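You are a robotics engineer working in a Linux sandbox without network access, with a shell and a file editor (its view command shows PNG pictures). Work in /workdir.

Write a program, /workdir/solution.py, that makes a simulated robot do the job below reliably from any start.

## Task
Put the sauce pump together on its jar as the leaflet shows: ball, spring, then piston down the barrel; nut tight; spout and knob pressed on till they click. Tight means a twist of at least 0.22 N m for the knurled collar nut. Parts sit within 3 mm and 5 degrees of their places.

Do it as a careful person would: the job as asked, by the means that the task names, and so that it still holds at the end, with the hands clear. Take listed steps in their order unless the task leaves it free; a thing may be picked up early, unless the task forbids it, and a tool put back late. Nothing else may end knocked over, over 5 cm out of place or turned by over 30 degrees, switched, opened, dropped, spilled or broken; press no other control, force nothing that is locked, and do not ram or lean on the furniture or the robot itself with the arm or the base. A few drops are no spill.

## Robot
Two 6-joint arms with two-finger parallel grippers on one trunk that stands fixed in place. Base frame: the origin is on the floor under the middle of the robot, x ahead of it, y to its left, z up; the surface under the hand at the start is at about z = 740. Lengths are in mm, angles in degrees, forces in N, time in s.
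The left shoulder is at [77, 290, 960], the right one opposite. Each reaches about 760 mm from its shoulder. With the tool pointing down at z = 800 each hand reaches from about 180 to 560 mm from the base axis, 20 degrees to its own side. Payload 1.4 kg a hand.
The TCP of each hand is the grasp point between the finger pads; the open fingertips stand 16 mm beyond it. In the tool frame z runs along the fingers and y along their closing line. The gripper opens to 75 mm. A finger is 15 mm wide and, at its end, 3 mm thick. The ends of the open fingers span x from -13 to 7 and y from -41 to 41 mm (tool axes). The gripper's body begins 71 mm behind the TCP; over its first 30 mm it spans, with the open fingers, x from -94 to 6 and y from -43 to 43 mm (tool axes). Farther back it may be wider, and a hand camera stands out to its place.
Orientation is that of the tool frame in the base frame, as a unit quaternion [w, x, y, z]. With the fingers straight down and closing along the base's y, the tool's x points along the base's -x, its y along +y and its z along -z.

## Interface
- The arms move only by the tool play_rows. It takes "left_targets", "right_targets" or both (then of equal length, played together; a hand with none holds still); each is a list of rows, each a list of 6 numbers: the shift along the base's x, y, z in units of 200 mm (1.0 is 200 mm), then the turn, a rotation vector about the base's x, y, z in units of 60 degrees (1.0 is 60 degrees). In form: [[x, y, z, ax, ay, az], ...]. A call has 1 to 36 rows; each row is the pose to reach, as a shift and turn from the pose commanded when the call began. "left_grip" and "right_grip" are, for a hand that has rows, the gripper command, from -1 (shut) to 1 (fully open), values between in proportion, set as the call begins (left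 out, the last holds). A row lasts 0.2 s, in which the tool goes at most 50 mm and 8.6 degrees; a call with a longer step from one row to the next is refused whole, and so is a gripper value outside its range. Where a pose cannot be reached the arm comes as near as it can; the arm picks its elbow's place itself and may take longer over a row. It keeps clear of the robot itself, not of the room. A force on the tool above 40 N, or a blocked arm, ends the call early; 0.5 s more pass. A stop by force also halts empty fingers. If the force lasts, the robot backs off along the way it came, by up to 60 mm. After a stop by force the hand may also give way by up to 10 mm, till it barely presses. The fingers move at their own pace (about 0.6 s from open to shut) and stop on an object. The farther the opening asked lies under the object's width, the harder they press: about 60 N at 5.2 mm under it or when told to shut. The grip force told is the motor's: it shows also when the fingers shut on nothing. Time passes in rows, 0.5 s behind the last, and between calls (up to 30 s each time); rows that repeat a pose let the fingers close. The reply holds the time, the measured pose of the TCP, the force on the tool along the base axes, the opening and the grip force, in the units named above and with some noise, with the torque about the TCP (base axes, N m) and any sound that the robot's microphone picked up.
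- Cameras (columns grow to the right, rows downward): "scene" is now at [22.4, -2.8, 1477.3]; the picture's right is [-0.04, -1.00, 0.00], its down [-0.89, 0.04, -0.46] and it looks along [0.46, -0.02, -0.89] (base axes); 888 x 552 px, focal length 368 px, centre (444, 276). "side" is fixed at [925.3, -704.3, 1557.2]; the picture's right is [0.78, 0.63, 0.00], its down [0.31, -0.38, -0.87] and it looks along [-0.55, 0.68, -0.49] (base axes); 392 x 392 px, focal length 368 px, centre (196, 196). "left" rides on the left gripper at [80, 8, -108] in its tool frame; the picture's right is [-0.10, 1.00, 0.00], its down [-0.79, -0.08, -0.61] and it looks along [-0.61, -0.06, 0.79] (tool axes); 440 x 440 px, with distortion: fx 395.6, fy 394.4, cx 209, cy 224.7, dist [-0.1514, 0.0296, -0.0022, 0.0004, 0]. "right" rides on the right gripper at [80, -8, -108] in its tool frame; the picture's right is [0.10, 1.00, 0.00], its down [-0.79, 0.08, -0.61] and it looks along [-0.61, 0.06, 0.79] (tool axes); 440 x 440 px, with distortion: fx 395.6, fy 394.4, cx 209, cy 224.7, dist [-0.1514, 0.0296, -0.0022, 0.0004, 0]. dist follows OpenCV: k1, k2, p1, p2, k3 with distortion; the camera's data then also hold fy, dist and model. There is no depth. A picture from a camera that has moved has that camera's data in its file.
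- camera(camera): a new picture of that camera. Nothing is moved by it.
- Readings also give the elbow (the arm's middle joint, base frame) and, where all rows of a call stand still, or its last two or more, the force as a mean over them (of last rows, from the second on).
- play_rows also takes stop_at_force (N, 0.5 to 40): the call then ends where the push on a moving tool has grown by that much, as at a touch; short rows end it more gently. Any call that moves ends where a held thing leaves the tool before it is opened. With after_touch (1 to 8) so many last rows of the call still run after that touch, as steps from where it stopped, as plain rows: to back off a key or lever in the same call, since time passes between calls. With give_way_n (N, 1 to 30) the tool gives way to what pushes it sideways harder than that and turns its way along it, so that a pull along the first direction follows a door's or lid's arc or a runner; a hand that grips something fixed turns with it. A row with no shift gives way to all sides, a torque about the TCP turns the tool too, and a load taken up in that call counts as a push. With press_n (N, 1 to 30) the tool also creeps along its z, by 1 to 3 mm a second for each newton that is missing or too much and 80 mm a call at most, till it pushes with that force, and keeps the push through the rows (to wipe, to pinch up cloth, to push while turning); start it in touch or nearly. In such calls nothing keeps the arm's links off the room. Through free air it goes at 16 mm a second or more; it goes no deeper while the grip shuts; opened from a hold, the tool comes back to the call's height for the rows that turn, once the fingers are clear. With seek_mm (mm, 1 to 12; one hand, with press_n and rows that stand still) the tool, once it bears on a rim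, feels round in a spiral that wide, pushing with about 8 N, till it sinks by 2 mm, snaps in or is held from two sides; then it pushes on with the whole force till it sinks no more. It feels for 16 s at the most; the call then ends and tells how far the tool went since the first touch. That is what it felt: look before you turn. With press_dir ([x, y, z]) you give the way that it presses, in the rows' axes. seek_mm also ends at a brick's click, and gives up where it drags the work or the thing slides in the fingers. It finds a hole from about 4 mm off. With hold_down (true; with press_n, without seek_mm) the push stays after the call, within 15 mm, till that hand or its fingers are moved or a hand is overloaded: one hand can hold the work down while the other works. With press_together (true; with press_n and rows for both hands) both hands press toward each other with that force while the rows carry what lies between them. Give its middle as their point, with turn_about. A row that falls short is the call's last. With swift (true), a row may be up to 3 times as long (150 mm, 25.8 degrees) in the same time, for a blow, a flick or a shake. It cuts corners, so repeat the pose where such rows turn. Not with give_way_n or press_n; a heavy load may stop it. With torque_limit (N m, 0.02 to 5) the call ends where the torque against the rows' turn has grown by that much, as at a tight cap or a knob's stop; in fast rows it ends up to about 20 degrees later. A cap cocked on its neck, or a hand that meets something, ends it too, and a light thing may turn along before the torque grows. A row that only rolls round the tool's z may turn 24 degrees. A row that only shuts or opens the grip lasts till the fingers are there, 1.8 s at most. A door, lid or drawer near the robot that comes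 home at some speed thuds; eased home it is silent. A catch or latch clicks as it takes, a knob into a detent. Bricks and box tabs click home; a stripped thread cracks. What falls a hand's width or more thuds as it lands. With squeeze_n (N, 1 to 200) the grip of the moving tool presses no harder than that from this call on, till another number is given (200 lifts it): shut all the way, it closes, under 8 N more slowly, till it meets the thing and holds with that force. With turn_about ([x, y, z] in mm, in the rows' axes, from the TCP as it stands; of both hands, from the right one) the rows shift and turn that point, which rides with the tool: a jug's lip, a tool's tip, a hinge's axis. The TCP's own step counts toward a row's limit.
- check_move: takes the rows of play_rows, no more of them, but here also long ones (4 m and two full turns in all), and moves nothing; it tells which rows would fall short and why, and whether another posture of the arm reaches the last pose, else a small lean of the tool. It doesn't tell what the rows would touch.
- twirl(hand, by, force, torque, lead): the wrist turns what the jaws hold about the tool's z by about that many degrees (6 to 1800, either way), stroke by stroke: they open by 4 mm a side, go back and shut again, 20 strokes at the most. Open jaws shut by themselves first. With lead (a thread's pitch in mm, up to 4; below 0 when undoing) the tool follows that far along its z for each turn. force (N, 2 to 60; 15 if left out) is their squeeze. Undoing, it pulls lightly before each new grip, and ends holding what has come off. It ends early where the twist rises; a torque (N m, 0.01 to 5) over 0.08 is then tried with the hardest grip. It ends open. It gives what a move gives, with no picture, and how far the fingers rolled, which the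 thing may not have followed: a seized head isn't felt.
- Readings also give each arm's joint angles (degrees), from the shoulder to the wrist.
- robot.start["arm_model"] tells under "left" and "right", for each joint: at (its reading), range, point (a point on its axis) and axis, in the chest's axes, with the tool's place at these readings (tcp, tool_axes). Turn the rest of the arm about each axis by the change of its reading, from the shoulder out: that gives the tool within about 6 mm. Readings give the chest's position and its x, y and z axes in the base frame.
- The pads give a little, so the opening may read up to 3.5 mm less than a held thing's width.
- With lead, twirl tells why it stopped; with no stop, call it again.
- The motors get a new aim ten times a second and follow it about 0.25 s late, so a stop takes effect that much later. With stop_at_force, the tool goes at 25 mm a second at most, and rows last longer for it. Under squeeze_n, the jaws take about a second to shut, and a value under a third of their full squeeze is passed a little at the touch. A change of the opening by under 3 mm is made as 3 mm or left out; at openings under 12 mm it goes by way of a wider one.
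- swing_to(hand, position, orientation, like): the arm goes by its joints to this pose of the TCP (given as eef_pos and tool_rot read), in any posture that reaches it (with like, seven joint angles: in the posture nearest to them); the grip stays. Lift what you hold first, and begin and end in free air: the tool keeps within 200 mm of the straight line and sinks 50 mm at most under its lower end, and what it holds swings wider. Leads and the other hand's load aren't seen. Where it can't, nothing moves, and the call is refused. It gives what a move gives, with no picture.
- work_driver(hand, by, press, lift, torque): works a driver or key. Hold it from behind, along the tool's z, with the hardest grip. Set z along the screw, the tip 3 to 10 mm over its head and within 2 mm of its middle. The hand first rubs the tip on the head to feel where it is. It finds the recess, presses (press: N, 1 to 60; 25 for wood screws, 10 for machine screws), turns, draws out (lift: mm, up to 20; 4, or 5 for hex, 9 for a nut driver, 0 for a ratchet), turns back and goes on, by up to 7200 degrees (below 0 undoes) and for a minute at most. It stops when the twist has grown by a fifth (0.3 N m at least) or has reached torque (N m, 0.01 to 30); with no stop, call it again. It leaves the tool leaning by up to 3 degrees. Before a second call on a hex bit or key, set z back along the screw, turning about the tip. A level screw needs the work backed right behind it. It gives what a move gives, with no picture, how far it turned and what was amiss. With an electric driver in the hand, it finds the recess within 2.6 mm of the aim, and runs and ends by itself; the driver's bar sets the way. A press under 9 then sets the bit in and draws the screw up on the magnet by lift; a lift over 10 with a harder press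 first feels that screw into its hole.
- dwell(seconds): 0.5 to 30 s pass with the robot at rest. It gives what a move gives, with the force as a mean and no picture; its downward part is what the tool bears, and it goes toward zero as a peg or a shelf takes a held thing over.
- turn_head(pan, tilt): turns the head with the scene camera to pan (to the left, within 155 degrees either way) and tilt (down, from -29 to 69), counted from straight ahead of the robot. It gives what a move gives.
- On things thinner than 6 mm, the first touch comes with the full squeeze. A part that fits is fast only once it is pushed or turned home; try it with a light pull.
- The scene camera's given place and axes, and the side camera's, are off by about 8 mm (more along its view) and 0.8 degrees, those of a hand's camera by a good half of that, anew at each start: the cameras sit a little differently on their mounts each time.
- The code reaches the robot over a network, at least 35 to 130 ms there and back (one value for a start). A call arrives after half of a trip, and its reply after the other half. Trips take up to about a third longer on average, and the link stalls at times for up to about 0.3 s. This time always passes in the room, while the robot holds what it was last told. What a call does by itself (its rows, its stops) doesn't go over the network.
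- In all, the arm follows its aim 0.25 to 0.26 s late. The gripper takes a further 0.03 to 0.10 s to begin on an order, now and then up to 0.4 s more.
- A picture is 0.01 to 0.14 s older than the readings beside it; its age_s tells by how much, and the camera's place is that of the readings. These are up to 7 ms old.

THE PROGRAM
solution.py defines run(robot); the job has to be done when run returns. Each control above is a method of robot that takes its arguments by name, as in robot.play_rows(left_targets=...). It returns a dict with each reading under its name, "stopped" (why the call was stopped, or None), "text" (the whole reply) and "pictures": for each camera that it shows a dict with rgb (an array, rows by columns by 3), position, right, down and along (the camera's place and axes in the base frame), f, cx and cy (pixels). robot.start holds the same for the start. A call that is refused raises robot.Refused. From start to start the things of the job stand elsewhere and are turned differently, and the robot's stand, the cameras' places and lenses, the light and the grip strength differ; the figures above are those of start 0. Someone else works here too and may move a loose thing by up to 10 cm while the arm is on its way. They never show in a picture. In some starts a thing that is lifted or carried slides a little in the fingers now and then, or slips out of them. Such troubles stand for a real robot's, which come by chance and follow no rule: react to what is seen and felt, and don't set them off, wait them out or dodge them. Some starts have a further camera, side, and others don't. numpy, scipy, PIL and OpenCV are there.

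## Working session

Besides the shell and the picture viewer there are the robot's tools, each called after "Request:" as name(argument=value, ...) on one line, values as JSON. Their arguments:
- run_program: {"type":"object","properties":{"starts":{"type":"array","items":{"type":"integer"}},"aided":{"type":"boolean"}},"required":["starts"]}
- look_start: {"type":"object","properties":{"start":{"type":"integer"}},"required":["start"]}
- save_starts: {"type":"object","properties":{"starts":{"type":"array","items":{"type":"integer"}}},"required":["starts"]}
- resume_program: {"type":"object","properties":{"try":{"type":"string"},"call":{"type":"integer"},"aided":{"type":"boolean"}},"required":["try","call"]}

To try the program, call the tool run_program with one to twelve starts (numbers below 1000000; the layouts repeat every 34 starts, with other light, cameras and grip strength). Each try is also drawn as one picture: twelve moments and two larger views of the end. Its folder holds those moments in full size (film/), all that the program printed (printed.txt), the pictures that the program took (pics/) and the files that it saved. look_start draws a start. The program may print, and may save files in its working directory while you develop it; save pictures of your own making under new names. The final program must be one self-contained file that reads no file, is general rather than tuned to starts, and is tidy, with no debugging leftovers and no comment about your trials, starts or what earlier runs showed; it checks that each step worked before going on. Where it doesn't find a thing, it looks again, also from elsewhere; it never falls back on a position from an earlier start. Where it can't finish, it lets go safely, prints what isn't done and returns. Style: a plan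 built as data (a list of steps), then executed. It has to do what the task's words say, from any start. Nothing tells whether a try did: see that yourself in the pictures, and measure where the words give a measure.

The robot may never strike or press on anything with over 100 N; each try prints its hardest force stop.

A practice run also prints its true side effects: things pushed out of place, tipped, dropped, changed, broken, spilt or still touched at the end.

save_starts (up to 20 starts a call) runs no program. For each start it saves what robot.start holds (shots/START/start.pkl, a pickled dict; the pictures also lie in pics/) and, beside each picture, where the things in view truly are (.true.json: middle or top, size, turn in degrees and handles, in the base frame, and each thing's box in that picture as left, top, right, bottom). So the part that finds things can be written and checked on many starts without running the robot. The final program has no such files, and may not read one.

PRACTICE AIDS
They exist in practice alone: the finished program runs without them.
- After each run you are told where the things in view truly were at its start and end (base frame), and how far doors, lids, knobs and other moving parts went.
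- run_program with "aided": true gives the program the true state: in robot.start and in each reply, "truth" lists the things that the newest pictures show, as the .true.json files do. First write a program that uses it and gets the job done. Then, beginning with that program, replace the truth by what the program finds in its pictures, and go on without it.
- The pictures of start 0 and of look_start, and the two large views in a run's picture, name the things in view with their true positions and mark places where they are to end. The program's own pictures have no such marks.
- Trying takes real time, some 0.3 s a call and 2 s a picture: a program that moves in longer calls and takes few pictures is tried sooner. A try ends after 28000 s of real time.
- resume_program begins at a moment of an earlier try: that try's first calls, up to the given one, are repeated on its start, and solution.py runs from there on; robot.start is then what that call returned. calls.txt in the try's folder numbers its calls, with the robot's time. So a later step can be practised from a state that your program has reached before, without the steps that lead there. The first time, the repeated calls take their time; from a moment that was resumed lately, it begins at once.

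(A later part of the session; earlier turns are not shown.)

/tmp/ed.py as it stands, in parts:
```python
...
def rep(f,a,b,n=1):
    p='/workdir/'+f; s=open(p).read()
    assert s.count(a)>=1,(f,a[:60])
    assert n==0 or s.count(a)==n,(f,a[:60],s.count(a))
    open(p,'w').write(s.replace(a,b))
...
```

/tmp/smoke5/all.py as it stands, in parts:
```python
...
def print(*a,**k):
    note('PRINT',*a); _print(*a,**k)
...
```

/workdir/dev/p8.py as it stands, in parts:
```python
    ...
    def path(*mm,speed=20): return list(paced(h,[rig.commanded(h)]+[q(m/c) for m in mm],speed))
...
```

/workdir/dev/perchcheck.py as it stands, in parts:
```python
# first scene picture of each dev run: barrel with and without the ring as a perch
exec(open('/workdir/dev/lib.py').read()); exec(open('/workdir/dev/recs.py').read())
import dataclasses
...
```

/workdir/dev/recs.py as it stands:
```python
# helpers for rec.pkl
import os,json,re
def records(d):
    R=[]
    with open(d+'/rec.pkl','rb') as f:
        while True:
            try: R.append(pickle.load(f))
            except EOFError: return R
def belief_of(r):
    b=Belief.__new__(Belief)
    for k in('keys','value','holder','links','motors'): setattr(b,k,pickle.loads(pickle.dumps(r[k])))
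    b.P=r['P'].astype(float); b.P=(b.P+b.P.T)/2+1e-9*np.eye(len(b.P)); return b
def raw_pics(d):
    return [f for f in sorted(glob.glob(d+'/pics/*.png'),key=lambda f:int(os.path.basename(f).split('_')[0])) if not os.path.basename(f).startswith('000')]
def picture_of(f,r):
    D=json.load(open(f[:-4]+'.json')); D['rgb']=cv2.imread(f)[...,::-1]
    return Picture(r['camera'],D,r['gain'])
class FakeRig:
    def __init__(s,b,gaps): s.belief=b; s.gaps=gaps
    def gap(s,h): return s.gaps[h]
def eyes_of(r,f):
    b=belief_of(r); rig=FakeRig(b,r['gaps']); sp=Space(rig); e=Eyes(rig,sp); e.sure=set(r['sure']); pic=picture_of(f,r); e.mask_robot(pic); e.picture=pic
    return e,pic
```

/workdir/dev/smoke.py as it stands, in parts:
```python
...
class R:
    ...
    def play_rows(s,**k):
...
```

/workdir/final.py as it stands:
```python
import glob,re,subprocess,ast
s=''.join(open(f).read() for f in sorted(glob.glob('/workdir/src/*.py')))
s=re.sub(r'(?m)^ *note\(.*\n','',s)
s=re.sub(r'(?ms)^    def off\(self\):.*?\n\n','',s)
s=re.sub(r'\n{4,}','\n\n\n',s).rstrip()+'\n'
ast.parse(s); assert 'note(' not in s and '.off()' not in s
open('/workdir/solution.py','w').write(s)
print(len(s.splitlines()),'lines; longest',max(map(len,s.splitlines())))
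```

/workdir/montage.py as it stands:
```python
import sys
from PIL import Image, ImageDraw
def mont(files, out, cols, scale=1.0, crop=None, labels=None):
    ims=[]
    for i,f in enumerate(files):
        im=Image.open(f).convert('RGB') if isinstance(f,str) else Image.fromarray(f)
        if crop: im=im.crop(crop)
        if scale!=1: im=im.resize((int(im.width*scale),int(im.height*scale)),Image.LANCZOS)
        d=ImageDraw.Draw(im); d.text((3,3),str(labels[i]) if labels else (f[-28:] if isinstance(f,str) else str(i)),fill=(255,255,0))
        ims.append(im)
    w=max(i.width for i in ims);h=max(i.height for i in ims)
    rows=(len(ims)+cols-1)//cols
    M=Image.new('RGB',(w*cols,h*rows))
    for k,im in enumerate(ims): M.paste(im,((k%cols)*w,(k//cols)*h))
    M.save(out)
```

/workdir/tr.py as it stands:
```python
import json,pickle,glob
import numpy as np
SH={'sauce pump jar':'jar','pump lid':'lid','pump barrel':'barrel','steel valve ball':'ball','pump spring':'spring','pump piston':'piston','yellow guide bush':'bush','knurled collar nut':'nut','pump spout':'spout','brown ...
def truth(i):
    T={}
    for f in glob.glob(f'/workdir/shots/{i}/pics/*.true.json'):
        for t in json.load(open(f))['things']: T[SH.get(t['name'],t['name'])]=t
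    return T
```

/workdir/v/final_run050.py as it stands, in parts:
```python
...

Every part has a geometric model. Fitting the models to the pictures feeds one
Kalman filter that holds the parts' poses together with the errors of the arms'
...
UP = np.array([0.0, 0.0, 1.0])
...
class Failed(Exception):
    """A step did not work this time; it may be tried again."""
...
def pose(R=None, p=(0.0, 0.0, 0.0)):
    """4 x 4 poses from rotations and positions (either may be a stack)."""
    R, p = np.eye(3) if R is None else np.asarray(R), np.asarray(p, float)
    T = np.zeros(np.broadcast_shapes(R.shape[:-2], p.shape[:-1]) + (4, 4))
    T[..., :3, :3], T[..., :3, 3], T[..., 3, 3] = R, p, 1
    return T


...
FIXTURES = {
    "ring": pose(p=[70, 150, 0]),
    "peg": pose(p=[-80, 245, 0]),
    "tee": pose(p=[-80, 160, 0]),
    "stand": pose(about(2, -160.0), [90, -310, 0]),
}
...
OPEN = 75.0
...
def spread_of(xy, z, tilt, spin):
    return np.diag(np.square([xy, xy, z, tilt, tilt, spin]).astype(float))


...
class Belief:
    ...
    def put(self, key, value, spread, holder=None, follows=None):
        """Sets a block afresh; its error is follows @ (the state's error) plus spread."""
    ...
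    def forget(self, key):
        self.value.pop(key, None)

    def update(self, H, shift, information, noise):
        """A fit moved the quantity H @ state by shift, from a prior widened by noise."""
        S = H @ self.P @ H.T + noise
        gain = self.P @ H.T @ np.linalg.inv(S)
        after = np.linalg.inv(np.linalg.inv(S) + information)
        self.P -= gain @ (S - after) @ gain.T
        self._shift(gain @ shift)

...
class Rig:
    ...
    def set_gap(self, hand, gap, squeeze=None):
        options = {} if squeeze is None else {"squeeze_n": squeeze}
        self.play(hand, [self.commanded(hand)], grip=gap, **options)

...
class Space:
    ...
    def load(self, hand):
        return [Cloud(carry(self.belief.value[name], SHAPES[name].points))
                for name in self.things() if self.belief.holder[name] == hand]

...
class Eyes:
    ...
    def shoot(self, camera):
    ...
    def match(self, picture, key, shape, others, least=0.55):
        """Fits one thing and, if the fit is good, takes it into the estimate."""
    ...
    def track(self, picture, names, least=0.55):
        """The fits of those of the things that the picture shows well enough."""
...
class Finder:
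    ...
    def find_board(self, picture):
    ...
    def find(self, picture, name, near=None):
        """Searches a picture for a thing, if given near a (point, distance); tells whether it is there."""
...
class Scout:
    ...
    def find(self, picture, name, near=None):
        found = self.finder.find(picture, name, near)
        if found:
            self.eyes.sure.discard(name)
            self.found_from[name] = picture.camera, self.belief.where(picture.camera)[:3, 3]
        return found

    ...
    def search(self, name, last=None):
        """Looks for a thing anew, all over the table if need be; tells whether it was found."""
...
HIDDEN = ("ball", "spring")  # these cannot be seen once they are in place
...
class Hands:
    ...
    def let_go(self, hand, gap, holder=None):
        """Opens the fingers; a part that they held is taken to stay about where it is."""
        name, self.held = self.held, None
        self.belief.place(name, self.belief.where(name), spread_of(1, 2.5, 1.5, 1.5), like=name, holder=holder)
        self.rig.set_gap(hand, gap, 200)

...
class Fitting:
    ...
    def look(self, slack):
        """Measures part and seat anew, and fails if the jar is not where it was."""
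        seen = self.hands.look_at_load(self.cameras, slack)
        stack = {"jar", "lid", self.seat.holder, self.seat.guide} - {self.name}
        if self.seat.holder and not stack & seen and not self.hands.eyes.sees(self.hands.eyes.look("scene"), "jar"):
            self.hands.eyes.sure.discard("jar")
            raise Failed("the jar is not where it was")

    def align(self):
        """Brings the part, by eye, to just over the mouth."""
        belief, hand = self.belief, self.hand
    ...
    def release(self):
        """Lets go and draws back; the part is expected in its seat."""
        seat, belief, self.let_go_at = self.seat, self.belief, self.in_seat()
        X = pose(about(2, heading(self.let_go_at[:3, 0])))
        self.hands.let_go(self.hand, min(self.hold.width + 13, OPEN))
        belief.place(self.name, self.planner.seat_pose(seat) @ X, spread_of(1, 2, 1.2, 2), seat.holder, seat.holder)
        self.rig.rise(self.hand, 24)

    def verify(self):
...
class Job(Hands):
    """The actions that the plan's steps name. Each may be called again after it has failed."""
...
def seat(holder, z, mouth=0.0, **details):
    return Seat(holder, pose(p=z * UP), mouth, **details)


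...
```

```bash
cd /workdir && cat > dev/lidgone.py <<'EOF'
exec(open('/workdir/dev/lib.py').read()); exec(open('/workdir/dev/recs.py').read())
def note(*a): pass
d='/workdir/runs/050_start406/pics/'
def data(f):
    D=json.load(open(d+f+'.json')); D['rgb']=cv2.imread(d+f+'.png')[...,::-1]; return D
class Rb:
    start=pickle.load(open('/workdir/shots/32/start.pkl','rb'))
    def camera(s,camera): return {'pictures':{camera:data(s.f)},'text':''}
rb=Rb(); job=Job(rb); e=job.eyes; b=job.belief; e.mask_robot=lambda p:None
b.forget('scene') if 'scene' in b.value else None
rb.f='007_scene'; pic=e.shoot('scene'); F=job.scout.finder
print(F.find_board(pic)); e.sure.update(('board',*FIXTURES)); print(F.find(pic,'jar')); e.sure.add('jar')
b.put('lid',pose(p=112*UP),spread_of(.5,.5,.5,.5),'jar'); b.put('barrel',pose(p=-68*UP),spread_of(.5,.5,.5,.5),'lid')
for f in ('288_scene','327_scene','372_scene','411_scene'):
    rb.f=f; pic=e.shoot('scene'); fits=e.track(pic,['jar','lid','barrel'],np.inf)
    print(f,{k:(round(v.matched,2),round(v.colour,2),round(v.share,2),round(v.surprise)) for k,v in fits.items()})
EOF
python3 dev/lidgone.py; grep -h "pic .* scene" runs/04[28]_start*/log.txt | grep -o "[!]*lid [0-9.]*" | sort | uniq -c | sort -k2,3 | awk '{printf "%s %s:%s  ",$2,$3,$1}'; echo; grep -h "pic .* \(left\|right\)" runs/04[28]_start*/log.txt | grep -o "[!]lid [0-9.]*" | sort | uniq -c | awk '{printf "%s %s:%s  ",$2,$3,$1}'
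cat > solution.py <<'EOF'
def run(robot):
    print("gap after opening", robot.start["left_finger_gap"], robot.start["left_finger_force"], robot.start["left_ft_force"])
    r = robot.play_rows(left_targets=[[0]*6], left_grip=2*14/75-1)
    print("narrowed", r["left_finger_gap"], r["left_ft_force"], r["text"][-120:])
    r = robot.play_rows(left_targets=[[0,0,h/200,0,0,0] for h in (4,12,20,27,27)])
    robot.camera(camera="scene"); robot.camera(camera="right")
EOF
```

```text
True
True
288_scene {'jar': (0.89, 0.16, 0.36, 4), 'lid': (0.85, 0.87, 0.83, 2), 'barrel': (0.77, 0.26, 0.58, 0)}
327_scene {'jar': (0.87, 0.24, 0.36, 4), 'lid': (0.85, 0.84, 0.83, 1), 'barrel': (0.69, 0.63, 0.6, 24)}
372_scene {'jar': (0.89, 0.17, 0.43, 10), 'lid': (0.65, 0.31, 0.53, 18), 'barrel': (0.15, 0.0, 0.57, 6)}
411_scene {'jar': (0.87, 0.11, 0.43, 9), 'lid': (0.63, 0.5, 0.43, 19), 'barrel': (0.15, 0.05, 0.58, 2)}
lid 0.73:1  lid 0.81:4  lid 0.82:2  lid 0.83:3  lid 0.84:8  lid 0.85:10  lid 0.86:27  lid 0.87:58  lid 0.88:58  lid 0.89:80  lid 0.90:103  lid 0.91:151  lid 0.92:118  lid 0.93:22  
!lid 0.29:4  !lid 0.31:2  !lid 0.35:1  !lid 0.61:1  !lid 0.73:2  !lid 0.74:2  !lid 0.75:1  !lid 0.76:2  !lid 0.78:2  !lid 0.79:2  !lid 0.80:1  !lid 0.83:1  
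```

Request:
resume_program(try="050_start406", call=282, aided=true)

```text
start 406: the program ran to its end; ended at 647 s after 4 calls; force stops 0; side effects: none; picture: runs/051_start406/film.png
truly, at the start (base frame, mm): sauce pump jar middle [476.0, 50.0, 810.0], turned -177.0 degrees; pump lid middle [449.0, 468.0, 766.0], turned 124.0 degrees; pump barrel middle [505.0, 296.0, 805.0], turned 147.0 degrees; steel valve ball middle [315.0, 260.0, 772.0], turned -90.0 degrees; pump spring middle [366.0, 352.0, 782.0], turned -69.0 degrees; pump piston middle [611.0, 184.0, 749.0], turned -93.0 degrees; yellow guide bush middle [231.0, 200.0, 756.0], turned 159.0 degrees; knurled collar nut middle [372.0, -141.0, 765.0], turned 160.0 degrees; pump spout middle [446.0, -224.0, 779.0], turned -70.0 degrees; brown pump knob middle [265.0, -331.0, 756.0], turned 123.0 degrees; green pump board middle [395.0, 100.0, 759.0], turned -90.0 degrees; sauce pump leaflet middle [670.0, 422.0, 873.0], turned -91.0 degrees
truly, at the end (base frame, mm): sauce pump jar middle [476.0, 50.0, 810.0], turned -177.0 degrees; pump lid middle [477.0, 51.0, 878.0], turned 3.0 degrees; pump barrel middle [477.0, 50.0, 849.0], turned 113.0 degrees; steel valve ball middle [477.0, 50.0, 805.0], turned 133.0 degrees; pump spring middle [366.0, 352.0, 782.0], turned -69.0 degrees; pump piston middle [611.0, 184.0, 749.0], turned -93.0 degrees; yellow guide bush middle [231.0, 200.0, 756.0], turned 159.0 degrees; knurled collar nut middle [372.0, -141.0, 765.0], turned 160.0 degrees; pump spout middle [446.0, -224.0, 779.0], turned -70.0 degrees; brown pump knob middle [265.0, -331.0, 756.0], turned 123.0 degrees; green pump board middle [395.0, 100.0, 759.0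], turned -90.0 degrees; sauce pump leaflet middle [670.0, 422.0, 873.0], turned -91.0 degrees
gap after opening 27.6 0.0 [-0.9, 1.4, -1.7]
narrowed 13.6 [0.5, -0.2, 0.4] position: [-0.1, 0.1, 960.1]
chest axes: [[1.0, 0.0, 0.0], [0.0, 1.0, 0.0], [0.0, 0.0, 1.0]]
head pan, tilt: [0.1, 62.0]
```

```bash
cd /workdir && for d in runs/04[028]_start* runs/037_start*; do [ -f $d/log.txt ] && awk '/#### STEP/{s=$4} s>=3 && /pic .* scene/ && match($0,/!?barrel [0-9.]+/){print s, substr($0,RSTART,RLENGTH)}' $d/log.txt; done | awk '{v=$3; k=$1; n[k]++; if(!(k in m)||v<m[k])m[k]=v; if(v<0.6)l[k]++} END{for(k in n)print "step",k,"n",n[k],"min",m[k],"under0.6",l[k]+0}' | sort -k2n
cat > solution.py <<'EOF'
def run(robot):
    r = robot.play_rows(left_targets=[[0,0,h/200,0,0,0] for h in (4,12,20,27,27)])
    print(r["left_finger_gap"], r["left_finger_force"], r["left_ft_force"])
EOF
```

```text
step 3 n 119 min 0.64 under0.6 0
step 4 n 78 min 0.77 under0.6 0
step 5 n 45 min 0.69 under0.6 0
step 6 n 96 min 0.73 under0.6 0
step 7 n 111 min 0.68 under0.6 0
```

Request:
resume_program(try="050_start406", call=282, aided=true)

```text
start 406: the program ran to its end; ended at 646 s after 1 calls; force stops 0; side effects: pump barrel is still touched; picture: runs/052_start406/film.png
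truly, at the start (base frame, mm): sauce pump jar middle [476.0, 50.0, 810.0], turned -177.0 degrees; pump lid middle [449.0, 468.0, 766.0], turned 124.0 degrees; pump barrel middle [505.0, 296.0, 805.0], turned 147.0 degrees; steel valve ball middle [315.0, 260.0, 772.0], turned -90.0 degrees; pump spring middle [366.0, 352.0, 782.0], turned -69.0 degrees; pump piston middle [611.0, 184.0, 749.0], turned -93.0 degrees; yellow guide bush middle [231.0, 200.0, 756.0], turned 159.0 degrees; knurled collar nut middle [372.0, -141.0, 765.0], turned 160.0 degrees; pump spout middle [446.0, -224.0, 779.0], turned -70.0 degrees; brown pump knob middle [265.0, -331.0, 756.0], turned 123.0 degrees; green pump board middle [395.0, 100.0, 759.0], turned -90.0 degrees; sauce pump leaflet middle [670.0, 422.0, 873.0], turned -91.0 degrees
truly, at the end (base frame, mm): sauce pump jar middle [476.0, 50.0, 810.0], turned -177.0 degrees; pump lid middle [475.0, 49.0, 878.0], turned 3.0 degrees; pump barrel middle [475.0, 49.0, 873.0], turned 118.0 degrees; steel valve ball middle [472.0, 48.0, 829.0], turned 22.0 degrees; pump spring middle [366.0, 352.0, 782.0], turned -69.0 degrees; pump piston middle [611.0, 184.0, 749.0], turned -93.0 degrees; yellow guide bush middle [231.0, 200.0, 756.0], turned 159.0 degrees; knurled collar nut middle [372.0, -141.0, 765.0], turned 160.0 degrees; pump spout middle [446.0, -224.0, 779.0], turned -70.0 degrees; brown pump knob middle [265.0, -331.0, 756.0], turned 123.0 degrees; green pump board middle [395.0, 100.0, 759.0], turned -90.0 degrees; sauce pump leaflet middle [670.0, 422.0, 873.0], turned -91.0 degrees
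27.6 0.0 [-1.6, 1.9, -2.1]
```

```bash
cd /workdir && python3 - <<'EOF'
import glob,re,collections
C=collections.Counter(); bad=[]
for d in sorted(glob.glob('runs/04[0289]_start*')+glob.glob('runs/03[6789]_start*')):
    try: L=open(d+'/log.txt').read().splitlines()
    except: continue
    step=0; pics={}
    for l in L:
        m=re.search(r'#### STEP (\d+)',l)
        if m: step=int(m[1])
        m=re.match(r'\[\d+\] pic (\d+) (\w+) (.*)',l)
        if m: pics.setdefault((int(m[1]),m[2]),[]).append(m[3]); continue
        if re.match(r'\[\d+\] load ',l): continue
        if re.match(r'\[\d+\] in hand',l) and len(pics)==2 and step>=2:
            txt=' '+' '.join(sum(pics.values(),[]))
            holder={2:'lid',3:'barrel',4:'barrel',5:'barrel',6:'barrel',7:'lid',9:'piston',10:'spout'}[step]
            ok=(' '+holder+' ') in txt
            C[step,ok]+=1
            if not ok and step in(2,3,4,5,6): bad.append((d[5:],step,list(pics),txt[:110]))
        pics={}
print(sorted(C.items()))
for b in bad[:14]: print(b)
EOF
```

```text
[((2, True), 128), ((3, True), 95), ((4, True), 115), ((5, True), 110), ((6, False), 4), ((6, True), 93), ((7, True), 115), ((9, True), 104), ((10, False), 4), ((10, True), 84)]
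('042_start306', 6, [(109, 'right'), (110, 'scene')], ' lid 0.93/0 board 0.84/2 nut 0.88/2 ring 0.72/2 spout 0.81/2 piston 0.62/15 bush 0.78/26 jar 0.85/1 lid 0.91/1')
('042_start306', 6, [(111, 'right'), (112, 'scene')], ' lid 0.92/1 board 0.79/1 nut 0.90/1 ring 0.79/3 spout 0.84/2 piston 0.77/5 bush 0.88/3 jar 0.85/1 lid 0.91/1 b')
('042_start306', 6, [(113, 'right'), (114, 'scene')], ' lid 0.93/13 board 0.79/1 nut 0.90/1 ring 0.79/1 spout 0.83/2 piston 0.78/7 bush 0.88/2 jar 0.85/1 lid 0.91/1 ')
('042_start306', 6, [(115, 'right'), (116, 'scene')], ' lid 0.93/12 board 0.79/1 nut 0.88/1 ring 0.83/2 spout 0.82/1 piston 0.77/5 bush 0.84/2 jar 0.85/1 lid 0.90/1 ')
```

```bash
cd /workdir && cat > /tmp/e3.py <<'EOF'
exec(open('/workdir/dev/ed.py').read())
rep('src/j_hands.py','''        self.hands.let_go(self.hand, min(self.hold.width + 13, OPEN))
''','''        self.hands.let_go(self.hand, min(self.hold.width + 13, OPEN))
        if self.name == "ball" and seat.holder:  # fingertips spread in the bore would lift the barrel
            self.rig.set_gap(self.hand, self.hold.width - 1)
''')
rep('src/j_hands.py','''            raise Failed("the jar is not where it was")
''','''            raise Failed("the jar is not where it was")
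        if self.seat.holder and self.name in HIDDEN and self.seat.holder not in seen:
            raise Failed(f"the {self.seat.holder} is not to be seen in its place")
''')
rep('src/j_hands.py','''"""Measures part and seat anew, and fails if the jar is not where it was."""''','''"""Measures part and seat anew, and fails if the seat is not where it was."""''')
EOF
python3 /tmp/e3.py && python3 final.py && cp solution.py v/cand_053.py && diff v/final_run050.py solution.py; python3 -c "import ast;ast.parse(open('/workdir/solution.py').read())"
```

```text
3190 lines; longest 116
2809c2809
<         """Measures part and seat anew, and fails if the jar is not where it was."""
---
>         """Measures part and seat anew, and fails if the seat is not where it was."""
2814a2815,2816
>         if self.seat.holder and self.name in HIDDEN and self.seat.holder not in seen:
>             raise Failed(f"the {self.seat.holder} is not to be seen in its place")
2901a2904,2905
>         if self.name == "ball" and seat.holder:  # fingertips spread in the bore would lift the barrel
>             self.rig.set_gap(self.hand, self.hold.width - 1)
```

Request:
run_program(starts=[412,413,414,415,416,417,418,419,420,421,422,423])

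```text
start 412: the program ran to its end; ended at 1077 s after 559 calls; force stops 0; side effects: none; picture: runs/053_start412/film.png
truly, at the start (base frame, mm): sauce pump jar middle [465.0, 185.0, 810.0], turned 0.0 degrees; pump lid middle [510.0, 396.0, 766.0], turned 153.0 degrees; pump barrel middle [267.0, 243.0, 805.0], turned -125.0 degrees; steel valve ball middle [310.0, 312.0, 772.0], turned -89.0 degrees; pump spring middle [377.0, 509.0, 782.0], turned -80.0 degrees; pump piston middle [255.0, 28.0, 793.0], turned -8.0 degrees; yellow guide bush middle [264.0, 128.0, 762.0], turned 46.0 degrees; knurled collar nut middle [384.0, -278.0, 763.0], turned -81.0 degrees; pump spout middle [450.0, -170.0, 779.0], turned -69.0 degrees; brown pump knob middle [269.0, -201.0, 760.0], turned 47.0 degrees; green pump board middle [393.0, 154.0, 759.0], turned -89.0 degrees
truly, at the end (base frame, mm): sauce pump jar middle [465.0, 185.0, 810.0], turned -1.0 degrees; pump lid middle [465.0, 185.0, 878.0], turned 179.0 degrees; pump barrel middle [464.0, 185.0, 849.0], turned -110.0 degrees; pump spring middle [464.0, 185.0, 850.0], turned -133.0 degrees; pump piston middle [464.0, 185.0, 925.0], turned 31.0 degrees; yellow guide bush middle [464.0, 185.0, 910.0], turned 88.0 degrees; knurled collar nut middle [465.0, 185.0, 898.0], turned -25.0 degrees; pump spout middle [464.0, 143.0, 971.0], turned 0.0 degrees; brown pump knob middle [464.0, 185.0, 993.0], turned 101.0 degrees
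The pump is together.

start 413: the program ran to its end; ended at 1091 s after 573 calls; force stops 0; side effects: none; picture: runs/053_start413/film.png
truly, at the start (base frame, mm): sauce pump jar middle [389.0, -40.0, 810.0], turned 166.0 degrees; pump lid middle [374.0, 419.0, 766.0], turned 102.0 degrees; pump barrel middle [482.0, 311.0, 805.0], turned -101.0 degrees; steel valve ball middle [266.0, 215.0, 772.0], turned -91.0 degrees; pump spring middle [480.0, 209.0, 782.0], turned 176.0 degrees; pump piston middle [531.0, 171.0, 776.0], turned 16.0 degrees; yellow guide bush middle [181.0, 36.0, 756.0], turned 1.0 degrees; knurled collar nut middle [198.0, -275.0, 765.0], turned 180.0 degrees; pump spout middle [391.0, -271.0, 779.0], turned -71.0 degrees; brown pump knob middle [279.0, -342.0, 760.0], turned -147.0 degrees; green pump board middle [344.0, 54.0, 759.0], turned -91.0 degrees; sauce pump leaflet middle [646.0, 334.0, 873.0], turned -95.0 degrees
truly, at the end (base frame, mm): sauce pump jar middle [389.0, -40.0, 810.0], turned 166.0 degrees; pump lid middle [389.0, -40.0, 878.0], turned -15.0 degrees; pump barrel middle [389.0, -40.0, 849.0], turned -149.0 degrees; pump spring middle [389.0, -40.0, 850.0], turned 101.0 degrees; pump piston middle [389.0, -40.0, 925.0], turned -33.0 degrees; yellow guide bush middle [390.0, -40.0, 910.0], turned -69.0 degrees; knurled collar nut middle [389.0, -40.0, 898.0], turned 77.0 degrees; pump spout middle [399.0, 1.0, 971.0], turned 166.0 degrees; brown pump knob middle [389.0, -40.0, 993.0], turned -60.0 degrees
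put the spring down the barrel: the left arm was stopped: stopped in row 6 (left hand): the held thing left the tool; the commanded pose is now the measured one
The pump is together.

start 414: the program ran to its end; ended at 971 s after 515 calls; force stops 0; side effects: none; picture: runs/053_start414/film.png
truly, at the start (base frame, mm): sauce pump jar middle [441.0, -7.0, 810.0], turned 121.0 degrees; pump lid middle [482.0, 423.0, 766.0], turned 12.0 degrees; pump barrel middle [469.0, 118.0, 805.0], turned -143.0 degrees; steel valve ball middle [268.0, 234.0, 772.0], turned -90.0 degrees; pump spring middle [213.0, 375.0, 782.0], turned -119.0 degrees; pump piston middle [238.0, 119.0, 793.0], turned -61.0 degrees; yellow guide bush middle [183.0, -39.0, 756.0], turned 63.0 degrees; knurled collar nut middle [273.0, -296.0, 765.0], turned 136.0 degrees; pump spout middle [396.0, -251.0, 779.0], turned -70.0 degrees; brown pump knob middle [391.0, -327.0, 760.0], turned -22.0 degrees; green pump board middle [347.0, 74.0, 759.0], turned -90.0 degrees
truly, at the end (base frame, mm): sauce pump jar middle [441.0, -7.0, 810.0], turned 121.0 degrees; pump lid middle [441.0, -7.0, 878.0], turned -60.0 degrees; pump barrel middle [440.0, -7.0, 849.0], turned -163.0 degrees; pump spring middle [439.0, -7.0, 850.0], turned 93.0 degrees; pump piston middle [440.0, -7.0, 925.0], turned -93.0 degrees; yellow guide bush middle [440.0, -7.0, 910.0], turned 137.0 degrees; knurled collar nut middle [441.0, -7.0, 898.0], turned -144.0 degrees; pump spout middle [476.0, 14.0, 971.0], turned 121.0 degrees; brown pump knob middle [440.0, -7.0, 993.0], turned 21.0 degrees
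The pump is together.

start 415: the program ran to its end; ended at 894 s after 471 calls; force stops 0; side effects: none; picture: runs/053_start415/film.png
truly, at the start (base frame, mm): sauce pump jar middle [335.0, 143.0, 810.0], turned -79.0 degrees; pump lid middle [485.0, 526.0, 766.0], turned -140.0 degrees; pump barrel middle [288.0, 251.0, 805.0], turned 127.0 degrees; steel valve ball middle [315.0, 310.0, 772.0], turned -90.0 degrees; pump spring middle [577.0, 349.0, 751.0], turned 90.0 degrees; pump piston middle [386.0, 290.0, 793.0], turned -100.0 degrees; yellow guide bush middle [414.0, 19.0, 762.0], turned 32.0 degrees; knurled collar nut middle [288.0, -80.0, 765.0], turned 83.0 degrees; pump spout middle [446.0, -174.0, 779.0], turned -70.0 degrees; brown pump knob middle [434.0, -269.0, 760.0], turned -172.0 degrees; green pump board middle [395.0, 150.0, 759.0], turned -90.0 degrees
truly, at the end (base frame, mm): sauce pump jar middle [335.0, 143.0, 810.0], turned -79.0 degrees; pump lid middle [335.0, 143.0, 878.0], turned 101.0 degrees; pump barrel middle [334.0, 142.0, 849.0], turned 103.0 degrees; pump spring middle [334.0, 142.0, 850.0], turned 95.0 degrees; pump piston middle [334.0, 142.0, 925.0], turned -138.0 degrees; yellow guide bush middle [335.0, 142.0, 910.0], turned 9.0 degrees; knurled collar nut middle [335.0, 143.0, 898.0], turned 94.0 degrees; pump spout middle [293.0, 134.0, 971.0], turned -79.0 degrees; brown pump knob middle [334.0, 142.0, 993.0], turned -125.0 degrees
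The pump is together.

start 416: the program ran to its end; ended at 1155 s after 620 calls; force stops 0; side effects: none; picture: runs/053_start416/film.png
truly, at the start (base frame, mm): sauce pump jar middle [430.0, 118.0, 810.0], turned 77.0 degrees; pump lid middle [260.0, 450.0, 766.0], turned 108.0 degrees; pump barrel middle [336.0, 288.0, 805.0], turned 167.0 degrees; steel valve ball middle [265.0, 260.0, 772.0], turned -90.0 degrees; pump spring middle [237.0, 65.0, 782.0], turned 155.0 degrees; pump piston middle [400.0, -102.0, 793.0], turned 88.0 degrees; yellow guide bush middle [509.0, -134.0, 756.0], turned 139.0 degrees; knurled collar nut middle [216.0, -144.0, 765.0], turned 116.0 degrees; pump spout middle [396.0, -224.0, 779.0], turned -70.0 degrees; brown pump knob middle [371.0, -304.0, 760.0], turned -54.0 degrees; green pump board middle [345.0, 100.0, 759.0], turned -90.0 degrees; sauce pump leaflet middle [702.0, 341.0, 873.0], turned -82.0 degrees
truly, at the end (base frame, mm): sauce pump jar middle [430.0, 118.0, 810.0], turned 77.0 degrees; pump lid middle [430.0, 118.0, 878.0], turned 76.0 degrees; pump barrel middle [429.0, 119.0, 849.0], turned 140.0 degrees; pump spring middle [429.0, 119.0, 850.0], turned 165.0 degrees; pump piston middle [429.0, 119.0, 925.0], turned 107.0 degrees; yellow guide bush middle [429.0, 119.0, 910.0], turned 179.0 degrees; knurled collar nut middle [430.0, 118.0, 898.0], turned -63.0 degrees; pump spout middle [470.0, 109.0, 971.0], turned 77.0 degrees; brown pump knob middle [429.0, 119.0, 993.0], turned -6.0 degrees
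put the spring down the barrel: the left arm does not reach
put the spring down the barrel: the left arm was stopped: out of reach
set the nut on the lid's neck: the left arm was stopped: out of reach
The pump is together.

start 417: the program ran to its end; ended at 941 s after 485 calls; force stops 0; side effects: none; picture: runs/053_start417/film.png
truly, at the start (base frame, mm): sauce pump jar middle [385.0, 69.0, 810.0], turned 15.0 degrees; pump lid middle [538.0, 381.0, 766.0], turned -155.0 degrees; pump barrel middle [323.0, 206.0, 805.0], turned 97.0 degrees; steel valve ball middle [376.0, 251.0, 772.0], turned -91.0 degrees; pump spring middle [274.0, 306.0, 751.0], turned -95.0 degrees; pump piston middle [596.0, 49.0, 793.0], turned -106.0 degrees; yellow guide bush middle [382.0, -97.0, 762.0], turned 80.0 degrees; knurled collar nut middle [346.0, -181.0, 765.0], turned -162.0 degrees; pump spout middle [500.0, -235.0, 779.0], turned -71.0 degrees; brown pump knob middle [383.0, -336.0, 758.0], turned -25.0 degrees; green pump board middle [454.0, 90.0, 759.0], turned -91.0 degrees
truly, at the end (base frame, mm): sauce pump jar middle [385.0, 69.0, 810.0], turned 15.0 degrees; pump lid middle [385.0, 70.0, 878.0], turned -166.0 degrees; pump barrel middle [385.0, 69.0, 849.0], turned 82.0 degrees; pump spring middle [385.0, 69.0, 850.0], turned -106.0 degrees; pump piston middle [385.0, 69.0, 925.0], turned -120.0 degrees; yellow guide bush middle [385.0, 69.0, 910.0], turned 89.0 degrees; knurled collar nut middle [385.0, 70.0, 898.0], turned -153.0 degrees; pump spout middle [395.0, 28.0, 971.0], turned 15.0 degrees; brown pump knob middle [385.0, 69.0, 993.0], turned 83.0 degrees
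The pump is together.

start 418: the program ran to its end; ended at 876 s after 483 calls; force stops 0; side effects: none; picture: runs/053_start418/film.png
truly, at the start (base frame, mm): sauce pump jar middle [437.0, 51.0, 810.0], turned -137.0 degrees; pump lid middle [544.0, 403.0, 766.0], turned 71.0 degrees; pump barrel middle [552.0, 197.0, 805.0], turned 128.0 degrees; steel valve ball middle [355.0, 264.0, 772.0], turned -89.0 degrees; pump spring middle [303.0, 171.0, 782.0], turned 85.0 degrees; pump piston middle [580.0, -51.0, 793.0], turned -77.0 degrees; yellow guide bush middle [563.0, 117.0, 762.0], turned 176.0 degrees; knurled collar nut middle [369.0, -161.0, 765.0], turned 89.0 degrees; pump spout middle [494.0, -218.0, 779.0], turned -69.0 degrees; brown pump knob middle [326.0, -289.0, 760.0], turned -79.0 degrees; green pump board middle [438.0, 105.0, 759.0], turned -89.0 degrees
truly, at the end (base frame, mm): sauce pump jar middle [437.0, 51.0, 810.0], turned -137.0 degrees; pump lid middle [437.0, 51.0, 878.0], turned 42.0 degrees; pump barrel middle [437.0, 50.0, 849.0], turned 101.0 degrees; pump piston middle [438.0, 50.0, 925.0], turned -65.0 degrees; yellow guide bush middle [438.0, 50.0, 910.0], turned 163.0 degrees; knurled collar nut middle [437.0, 51.0, 898.0], turned 103.0 degrees; pump spout middle [409.0, 80.0, 971.0], turned -136.0 degrees; brown pump knob middle [438.0, 50.0, 993.0], turned -41.0 degrees
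The pump is together.

start 419: the program ran to its end; ended at 1086 s after 563 calls; force stops 0; side effects: none; picture: runs/053_start419/film.png
truly, at the start (base frame, mm): sauce pump jar middle [356.0, 7.0, 810.0], turned -31.0 degrees; pump lid middle [516.0, 405.0, 766.0], turned -99.0 degrees; pump barrel middle [666.0, 113.0, 758.0], turned 105.0 degrees; steel valve ball middle [370.0, 161.0, 772.0], turned -87.0 degrees; pump spring middle [541.0, 267.0, 782.0], turned 2.0 degrees; pump piston middle [586.0, -82.0, 793.0], turned 133.0 degrees; yellow guide bush middle [485.0, -151.0, 762.0], turned -49.0 degrees; knurled collar nut middle [398.0, -243.0, 765.0], turned -87.0 degrees; pump spout middle [528.0, -315.0, 779.0], turned -67.0 degrees; brown pump knob middle [407.0, -424.0, 758.0], turned -175.0 degrees; green pump board middle [459.0, 6.0, 759.0], turned -87.0 degrees
truly, at the end (base frame, mm): sauce pump jar middle [356.0, 7.0, 810.0], turned -31.0 degrees; pump lid middle [356.0, 7.0, 878.0], turned 148.0 degrees; pump barrel middle [355.0, 7.0, 849.0], turned 147.0 degrees; pump spring middle [355.0, 6.0, 850.0], turned -48.0 degrees; pump piston middle [355.0, 7.0, 925.0], turned 154.0 degrees; yellow guide bush middle [355.0, 7.0, 910.0], turned -27.0 degrees; knurled collar nut middle [356.0, 7.0, 898.0], turned -69.0 degrees; pump spout middle [334.0, -30.0, 971.0], turned -30.0 degrees; brown pump knob middle [355.0, 7.0, 993.0], turned -56.0 degrees
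The pump is together.

start 420: the program ran to its end; ended at 941 s after 525 calls; force stops 0; side effects: none; picture: runs/053_start420/film.png
truly, at the start (base frame, mm): sauce pump jar middle [405.0, -50.0, 810.0], turned -121.0 degrees; pump lid middle [543.0, 369.0, 766.0], turned -173.0 degrees; pump barrel middle [522.0, 146.0, 805.0], turned -113.0 degrees; steel valve ball middle [415.0, 160.0, 772.0], turned -90.0 degrees; pump spring middle [440.0, 337.0, 782.0], turned -112.0 degrees; pump piston middle [635.0, -224.0, 793.0], turned 106.0 degrees; yellow guide bush middle [636.0, -52.0, 762.0], turned 68.0 degrees; knurled collar nut middle [395.0, -261.0, 765.0], turned 163.0 degrees; pump spout middle [546.0, -324.0, 779.0], turned -70.0 degrees; brown pump knob middle [555.0, -233.0, 760.0], turned 60.0 degrees; green pump board middle [495.0, 0.0, 759.0], turned -90.0 degrees
truly, at the end (base frame, mm): sauce pump jar middle [405.0, -50.0, 810.0], turned -121.0 degrees; pump lid middle [405.0, -50.0, 878.0], turned 58.0 degrees; pump barrel middle [406.0, -50.0, 849.0], turned -147.0 degrees; pump spring middle [405.0, -51.0, 850.0], turned -151.0 degrees; pump piston middle [406.0, -51.0, 925.0], turned 133.0 degrees; yellow guide bush middle [405.0, -51.0, 910.0], turned 85.0 degrees; knurled collar nut middle [405.0, -50.0, 898.0], turned -180.0 degrees; pump spout middle [371.0, -27.0, 971.0], turned -124.0 degrees; brown pump knob middle [405.0, -51.0, 993.0], turned 87.0 degrees
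put the spring down the barrel: the left arm was stopped: stopped in row 6 (left hand): the held thing left the tool; the commanded pose is now the measured one
put the spring down the barrel: the left arm was stopped: stopped in row 6 (left hand): the held thing left the tool; the commanded pose is now the measured one
The pump is together.

start 421: the program ran to its end; ended at 1021 s after 520 calls; force stops 0; side effects: none; picture: runs/053_start421/film.png
truly, at the start (base frame, mm): sauce pump jar middle [357.0, 45.0, 810.0], turned -112.0 degrees; pump lid middle [421.0, 435.0, 766.0], turned -174.0 degrees; pump barrel middle [536.0, 13.0, 805.0], turned 152.0 degrees; steel valve ball middle [335.0, 254.0, 772.0], turned -93.0 degrees; pump spring middle [540.0, 204.0, 782.0], turned 107.0 degrees; pump piston middle [205.0, 146.0, 748.0], turned 94.0 degrees; yellow guide bush middle [377.0, -82.0, 762.0], turned 14.0 degrees; knurled collar nut middle [264.0, -337.0, 762.0], turned -160.0 degrees; pump spout middle [441.0, -237.0, 779.0], turned -73.0 degrees; brown pump knob middle [246.0, -168.0, 760.0], turned -36.0 degrees; green pump board middle [407.0, 90.0, 759.0], turned -93.0 degrees
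truly, at the end (base frame, mm): sauce pump jar middle [357.0, 45.0, 810.0], turned -112.0 degrees; pump lid middle [358.0, 45.0, 878.0], turned 67.0 degrees; pump barrel middle [358.0, 45.0, 849.0], turned 142.0 degrees; pump spring middle [358.0, 44.0, 850.0], turned 74.0 degrees; pump piston middle [358.0, 45.0, 925.0], turned 108.0 degrees; yellow guide bush middle [358.0, 45.0, 910.0], turned -9.0 degrees; knurled collar nut middle [358.0, 45.0, 898.0], turned -61.0 degrees; pump spout middle [319.0, 61.0, 971.0], turned -112.0 degrees; brown pump knob middle [358.0, 45.0, 993.0], turned -10.0 degrees
The pump is together.

start 422: the program ran to its end; ended at 934 s after 505 calls; force stops 0; side effects: none; picture: runs/053_start422/film.png
truly, at the start (base frame, mm): sauce pump jar middle [461.0, -50.0, 810.0], turned -114.0 degrees; pump lid middle [636.0, 221.0, 766.0], turned -100.0 degrees; pump barrel middle [559.0, 327.0, 805.0], turned 7.0 degrees; steel valve ball middle [415.0, 110.0, 772.0], turned -90.0 degrees; pump spring middle [374.0, 217.0, 782.0], turned -59.0 degrees; pump piston middle [515.0, -196.0, 793.0], turned 36.0 degrees; yellow guide bush middle [332.0, -15.0, 756.0], turned 20.0 degrees; knurled collar nut middle [348.0, -292.0, 765.0], turned 89.0 degrees; pump spout middle [546.0, -374.0, 779.0], turned -70.0 degrees; brown pump knob middle [435.0, -379.0, 760.0], turned -14.0 degrees; green pump board middle [495.0, -50.0, 759.0], turned -90.0 degrees
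truly, at the end (base frame, mm): sauce pump jar middle [461.0, -50.0, 810.0], turned -114.0 degrees; pump lid middle [461.0, -50.0, 878.0], turned -115.0 degrees; pump barrel middle [461.0, -50.0, 849.0], turned -27.0 degrees; pump spring middle [460.0, -50.0, 850.0], turned -95.0 degrees; pump piston middle [460.0, -51.0, 925.0], turned 58.0 degrees; yellow guide bush middle [461.0, -50.0, 910.0], turned -58.0 degrees; knurled collar nut middle [461.0, -50.0, 898.0], turned 99.0 degrees; pump spout middle [422.0, -34.0, 971.0], turned -114.0 degrees; brown pump knob middle [460.0, -51.0, 993.0], turned 22.0 degrees
The pump is together.

start 423: the program ran to its end; ended at 1083 s after 568 calls; force stops 0; side effects: none; picture: runs/053_start423/film.png
truly, at the start (base frame, mm): sauce pump jar middle [430.0, 116.0, 810.0], turned -180.0 degrees; pump lid middle [376.0, 522.0, 766.0], turned -169.0 degrees; pump barrel middle [220.0, 226.0, 805.0], turned 39.0 degrees; steel valve ball middle [260.0, 306.0, 772.0], turned -86.0 degrees; pump spring middle [483.0, 318.0, 782.0], turned 108.0 degrees; pump piston middle [471.0, -68.0, 793.0], turned 145.0 degrees; yellow guide bush middle [317.0, 285.0, 762.0], turned -151.0 degrees; knurled collar nut middle [221.0, -133.0, 765.0], turned -143.0 degrees; pump spout middle [420.0, -169.0, 779.0], turned -66.0 degrees; brown pump knob middle [457.0, -230.0, 760.0], turned -87.0 degrees; green pump board middle [349.0, 151.0, 759.0], turned -86.0 degrees
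truly, at the end (base frame, mm): sauce pump jar middle [429.0, 116.0, 810.0], turned 180.0 degrees; pump lid middle [429.0, 116.0, 878.0], turned 180.0 degrees; pump barrel middle [428.0, 117.0, 849.0], turned -2.0 degrees; pump spring middle [429.0, 117.0, 850.0], turned 66.0 degrees; pump piston middle [429.0, 116.0, 925.0], turned -143.0 degrees; yellow guide bush middle [429.0, 116.0, 910.0], turned -170.0 degrees; knurled collar nut middle [429.0, 116.0, 898.0], turned -29.0 degrees; pump spout middle [393.0, 138.0, 971.0], turned -122.0 degrees; brown pump knob middle [429.0, 116.0, 993.0], turned -47.0 degrees
press the spout on, over the label: the left arm was stopped: out of reach
the spout has clicked, though the spout does not point the right way
The pump is together.
```

```bash
cd /workdir && cp solution.py v/final_run053.py && python3 - <<'EOF'
import glob,os
from montage import mont
fs=[f for f in sorted(glob.glob('runs/053_start423/pics/*.png'),key=lambda f:int(os.path.basename(f).split('_')[0]))][-42:-8]
from PIL import Image
import numpy as np
ims=[]
for f in fs:
    im=Image.open(f).convert('RGB')
    if 'scene' in f: im=im.crop((250,80,510,340)).resize((440,440))
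    else: im=im.rotate(180)
    ims.append(np.array(im))
mont(ims,'v/m1.png',7,0.52,labels=[os.path.basename(f) for f in fs])
print(len(fs))
EOF
awk '$1>=440{printf "%s:%s:%s ",$1,$2,substr($4,1,4)}' runs/053_start423/calls.txt
```

```text
34
440:842.6:chec 441:844.4:play 442:844.5:came 443:845.5:came 444:848.2:chec 445:852.9:play 446:856.0:play 447:856.3:chec 448:858.8:play 449:863.4:play 450:864.3:play 451:866.7:play 452:868.5:play 453:869.6:play 454:869.7:came 455:871.8:play 456:871.9:came 457:875.4:play 458:878.0:play 459:880.7:play 460:883.3:play 461:884.8:play 462:886.7:play 463:886.8:came 464:889.4:chec 465:890.6:play 466:894.0:play 467:895.7:play 468:897.9:chec 469:900.0:play 470:903.2:play 471:906.0:play 472:906.2:came 473:908.0:came 474:911.8:play 475:914.4:play 476:917.1:play 477:919.7:play 478:922.4:play 479:922.5:came 480:924.1:came 481:926.8:play 482:928.4:play 483:930.1:play 484:932.1:play 485:934.6:play 486:937.4:play 487:939.3:play 488:940.9:play 489:942.0:play 490:943.1:play 491:943.9:play 492:945.6:play 493:947.4:play 494:948.9:play 495:949.7:play 496:949.9:came 497:950.9:came 498:955.2:play 499:958.2:play 500:960.9:play 501:961.9:play 502:965.1:play 503:966.1:play 504:967.8:play 505:967.9:came 506:969.0:came 507:972.6:play 508:973.6:play 509:976.3:play 510:977.5:play 511:979.2:play 512:979.3:came 513:980.3:came 514:983.9:play 515:985.0:play 516:987.6:play 517:988.6:play 518:990.3:play 519:990.4:came 520:993.8:chec 521:996.4:play 522:998.6:play 523:1000.7:play 524:1001.7:play 525:1001.9:came 526:1003.7:play 527:1003.8:came 528:1007.3:play 529:1009.9:play 530:1011.5:play 531:1013.3:play 532:1013.4:came 533:1014.3:chec 534:1015.7:play 535:1020.3:play 536:1021.4:play 537:1021.7:chec 538:1024.9:play 539:1026.4:play 540:1026.8:chec 541:1030.4:play 542:1030.6:came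 543:1031.7:came 544:1035.8:play 545:1038.5:play 546:1041.1:play 547:1043.8:play 548:1046.4:play 549:1046.5:came 550:1047.5:came 551:1050.2:play 552:1051.6:play 553:1053.5:play 554:1055.8:play 555:1058.3:play 556:1061.1:play 557:1064.5:play 558:1066.6:play 559:1067.6:play 560:1069.3:play 561:1069.4:came 562:1070.2:came 563:1071.0:chec 564:1074.7:play 565:1074.9:chec 566:1076.3:play 567:1081.0:play 568:1082.6:play 
```

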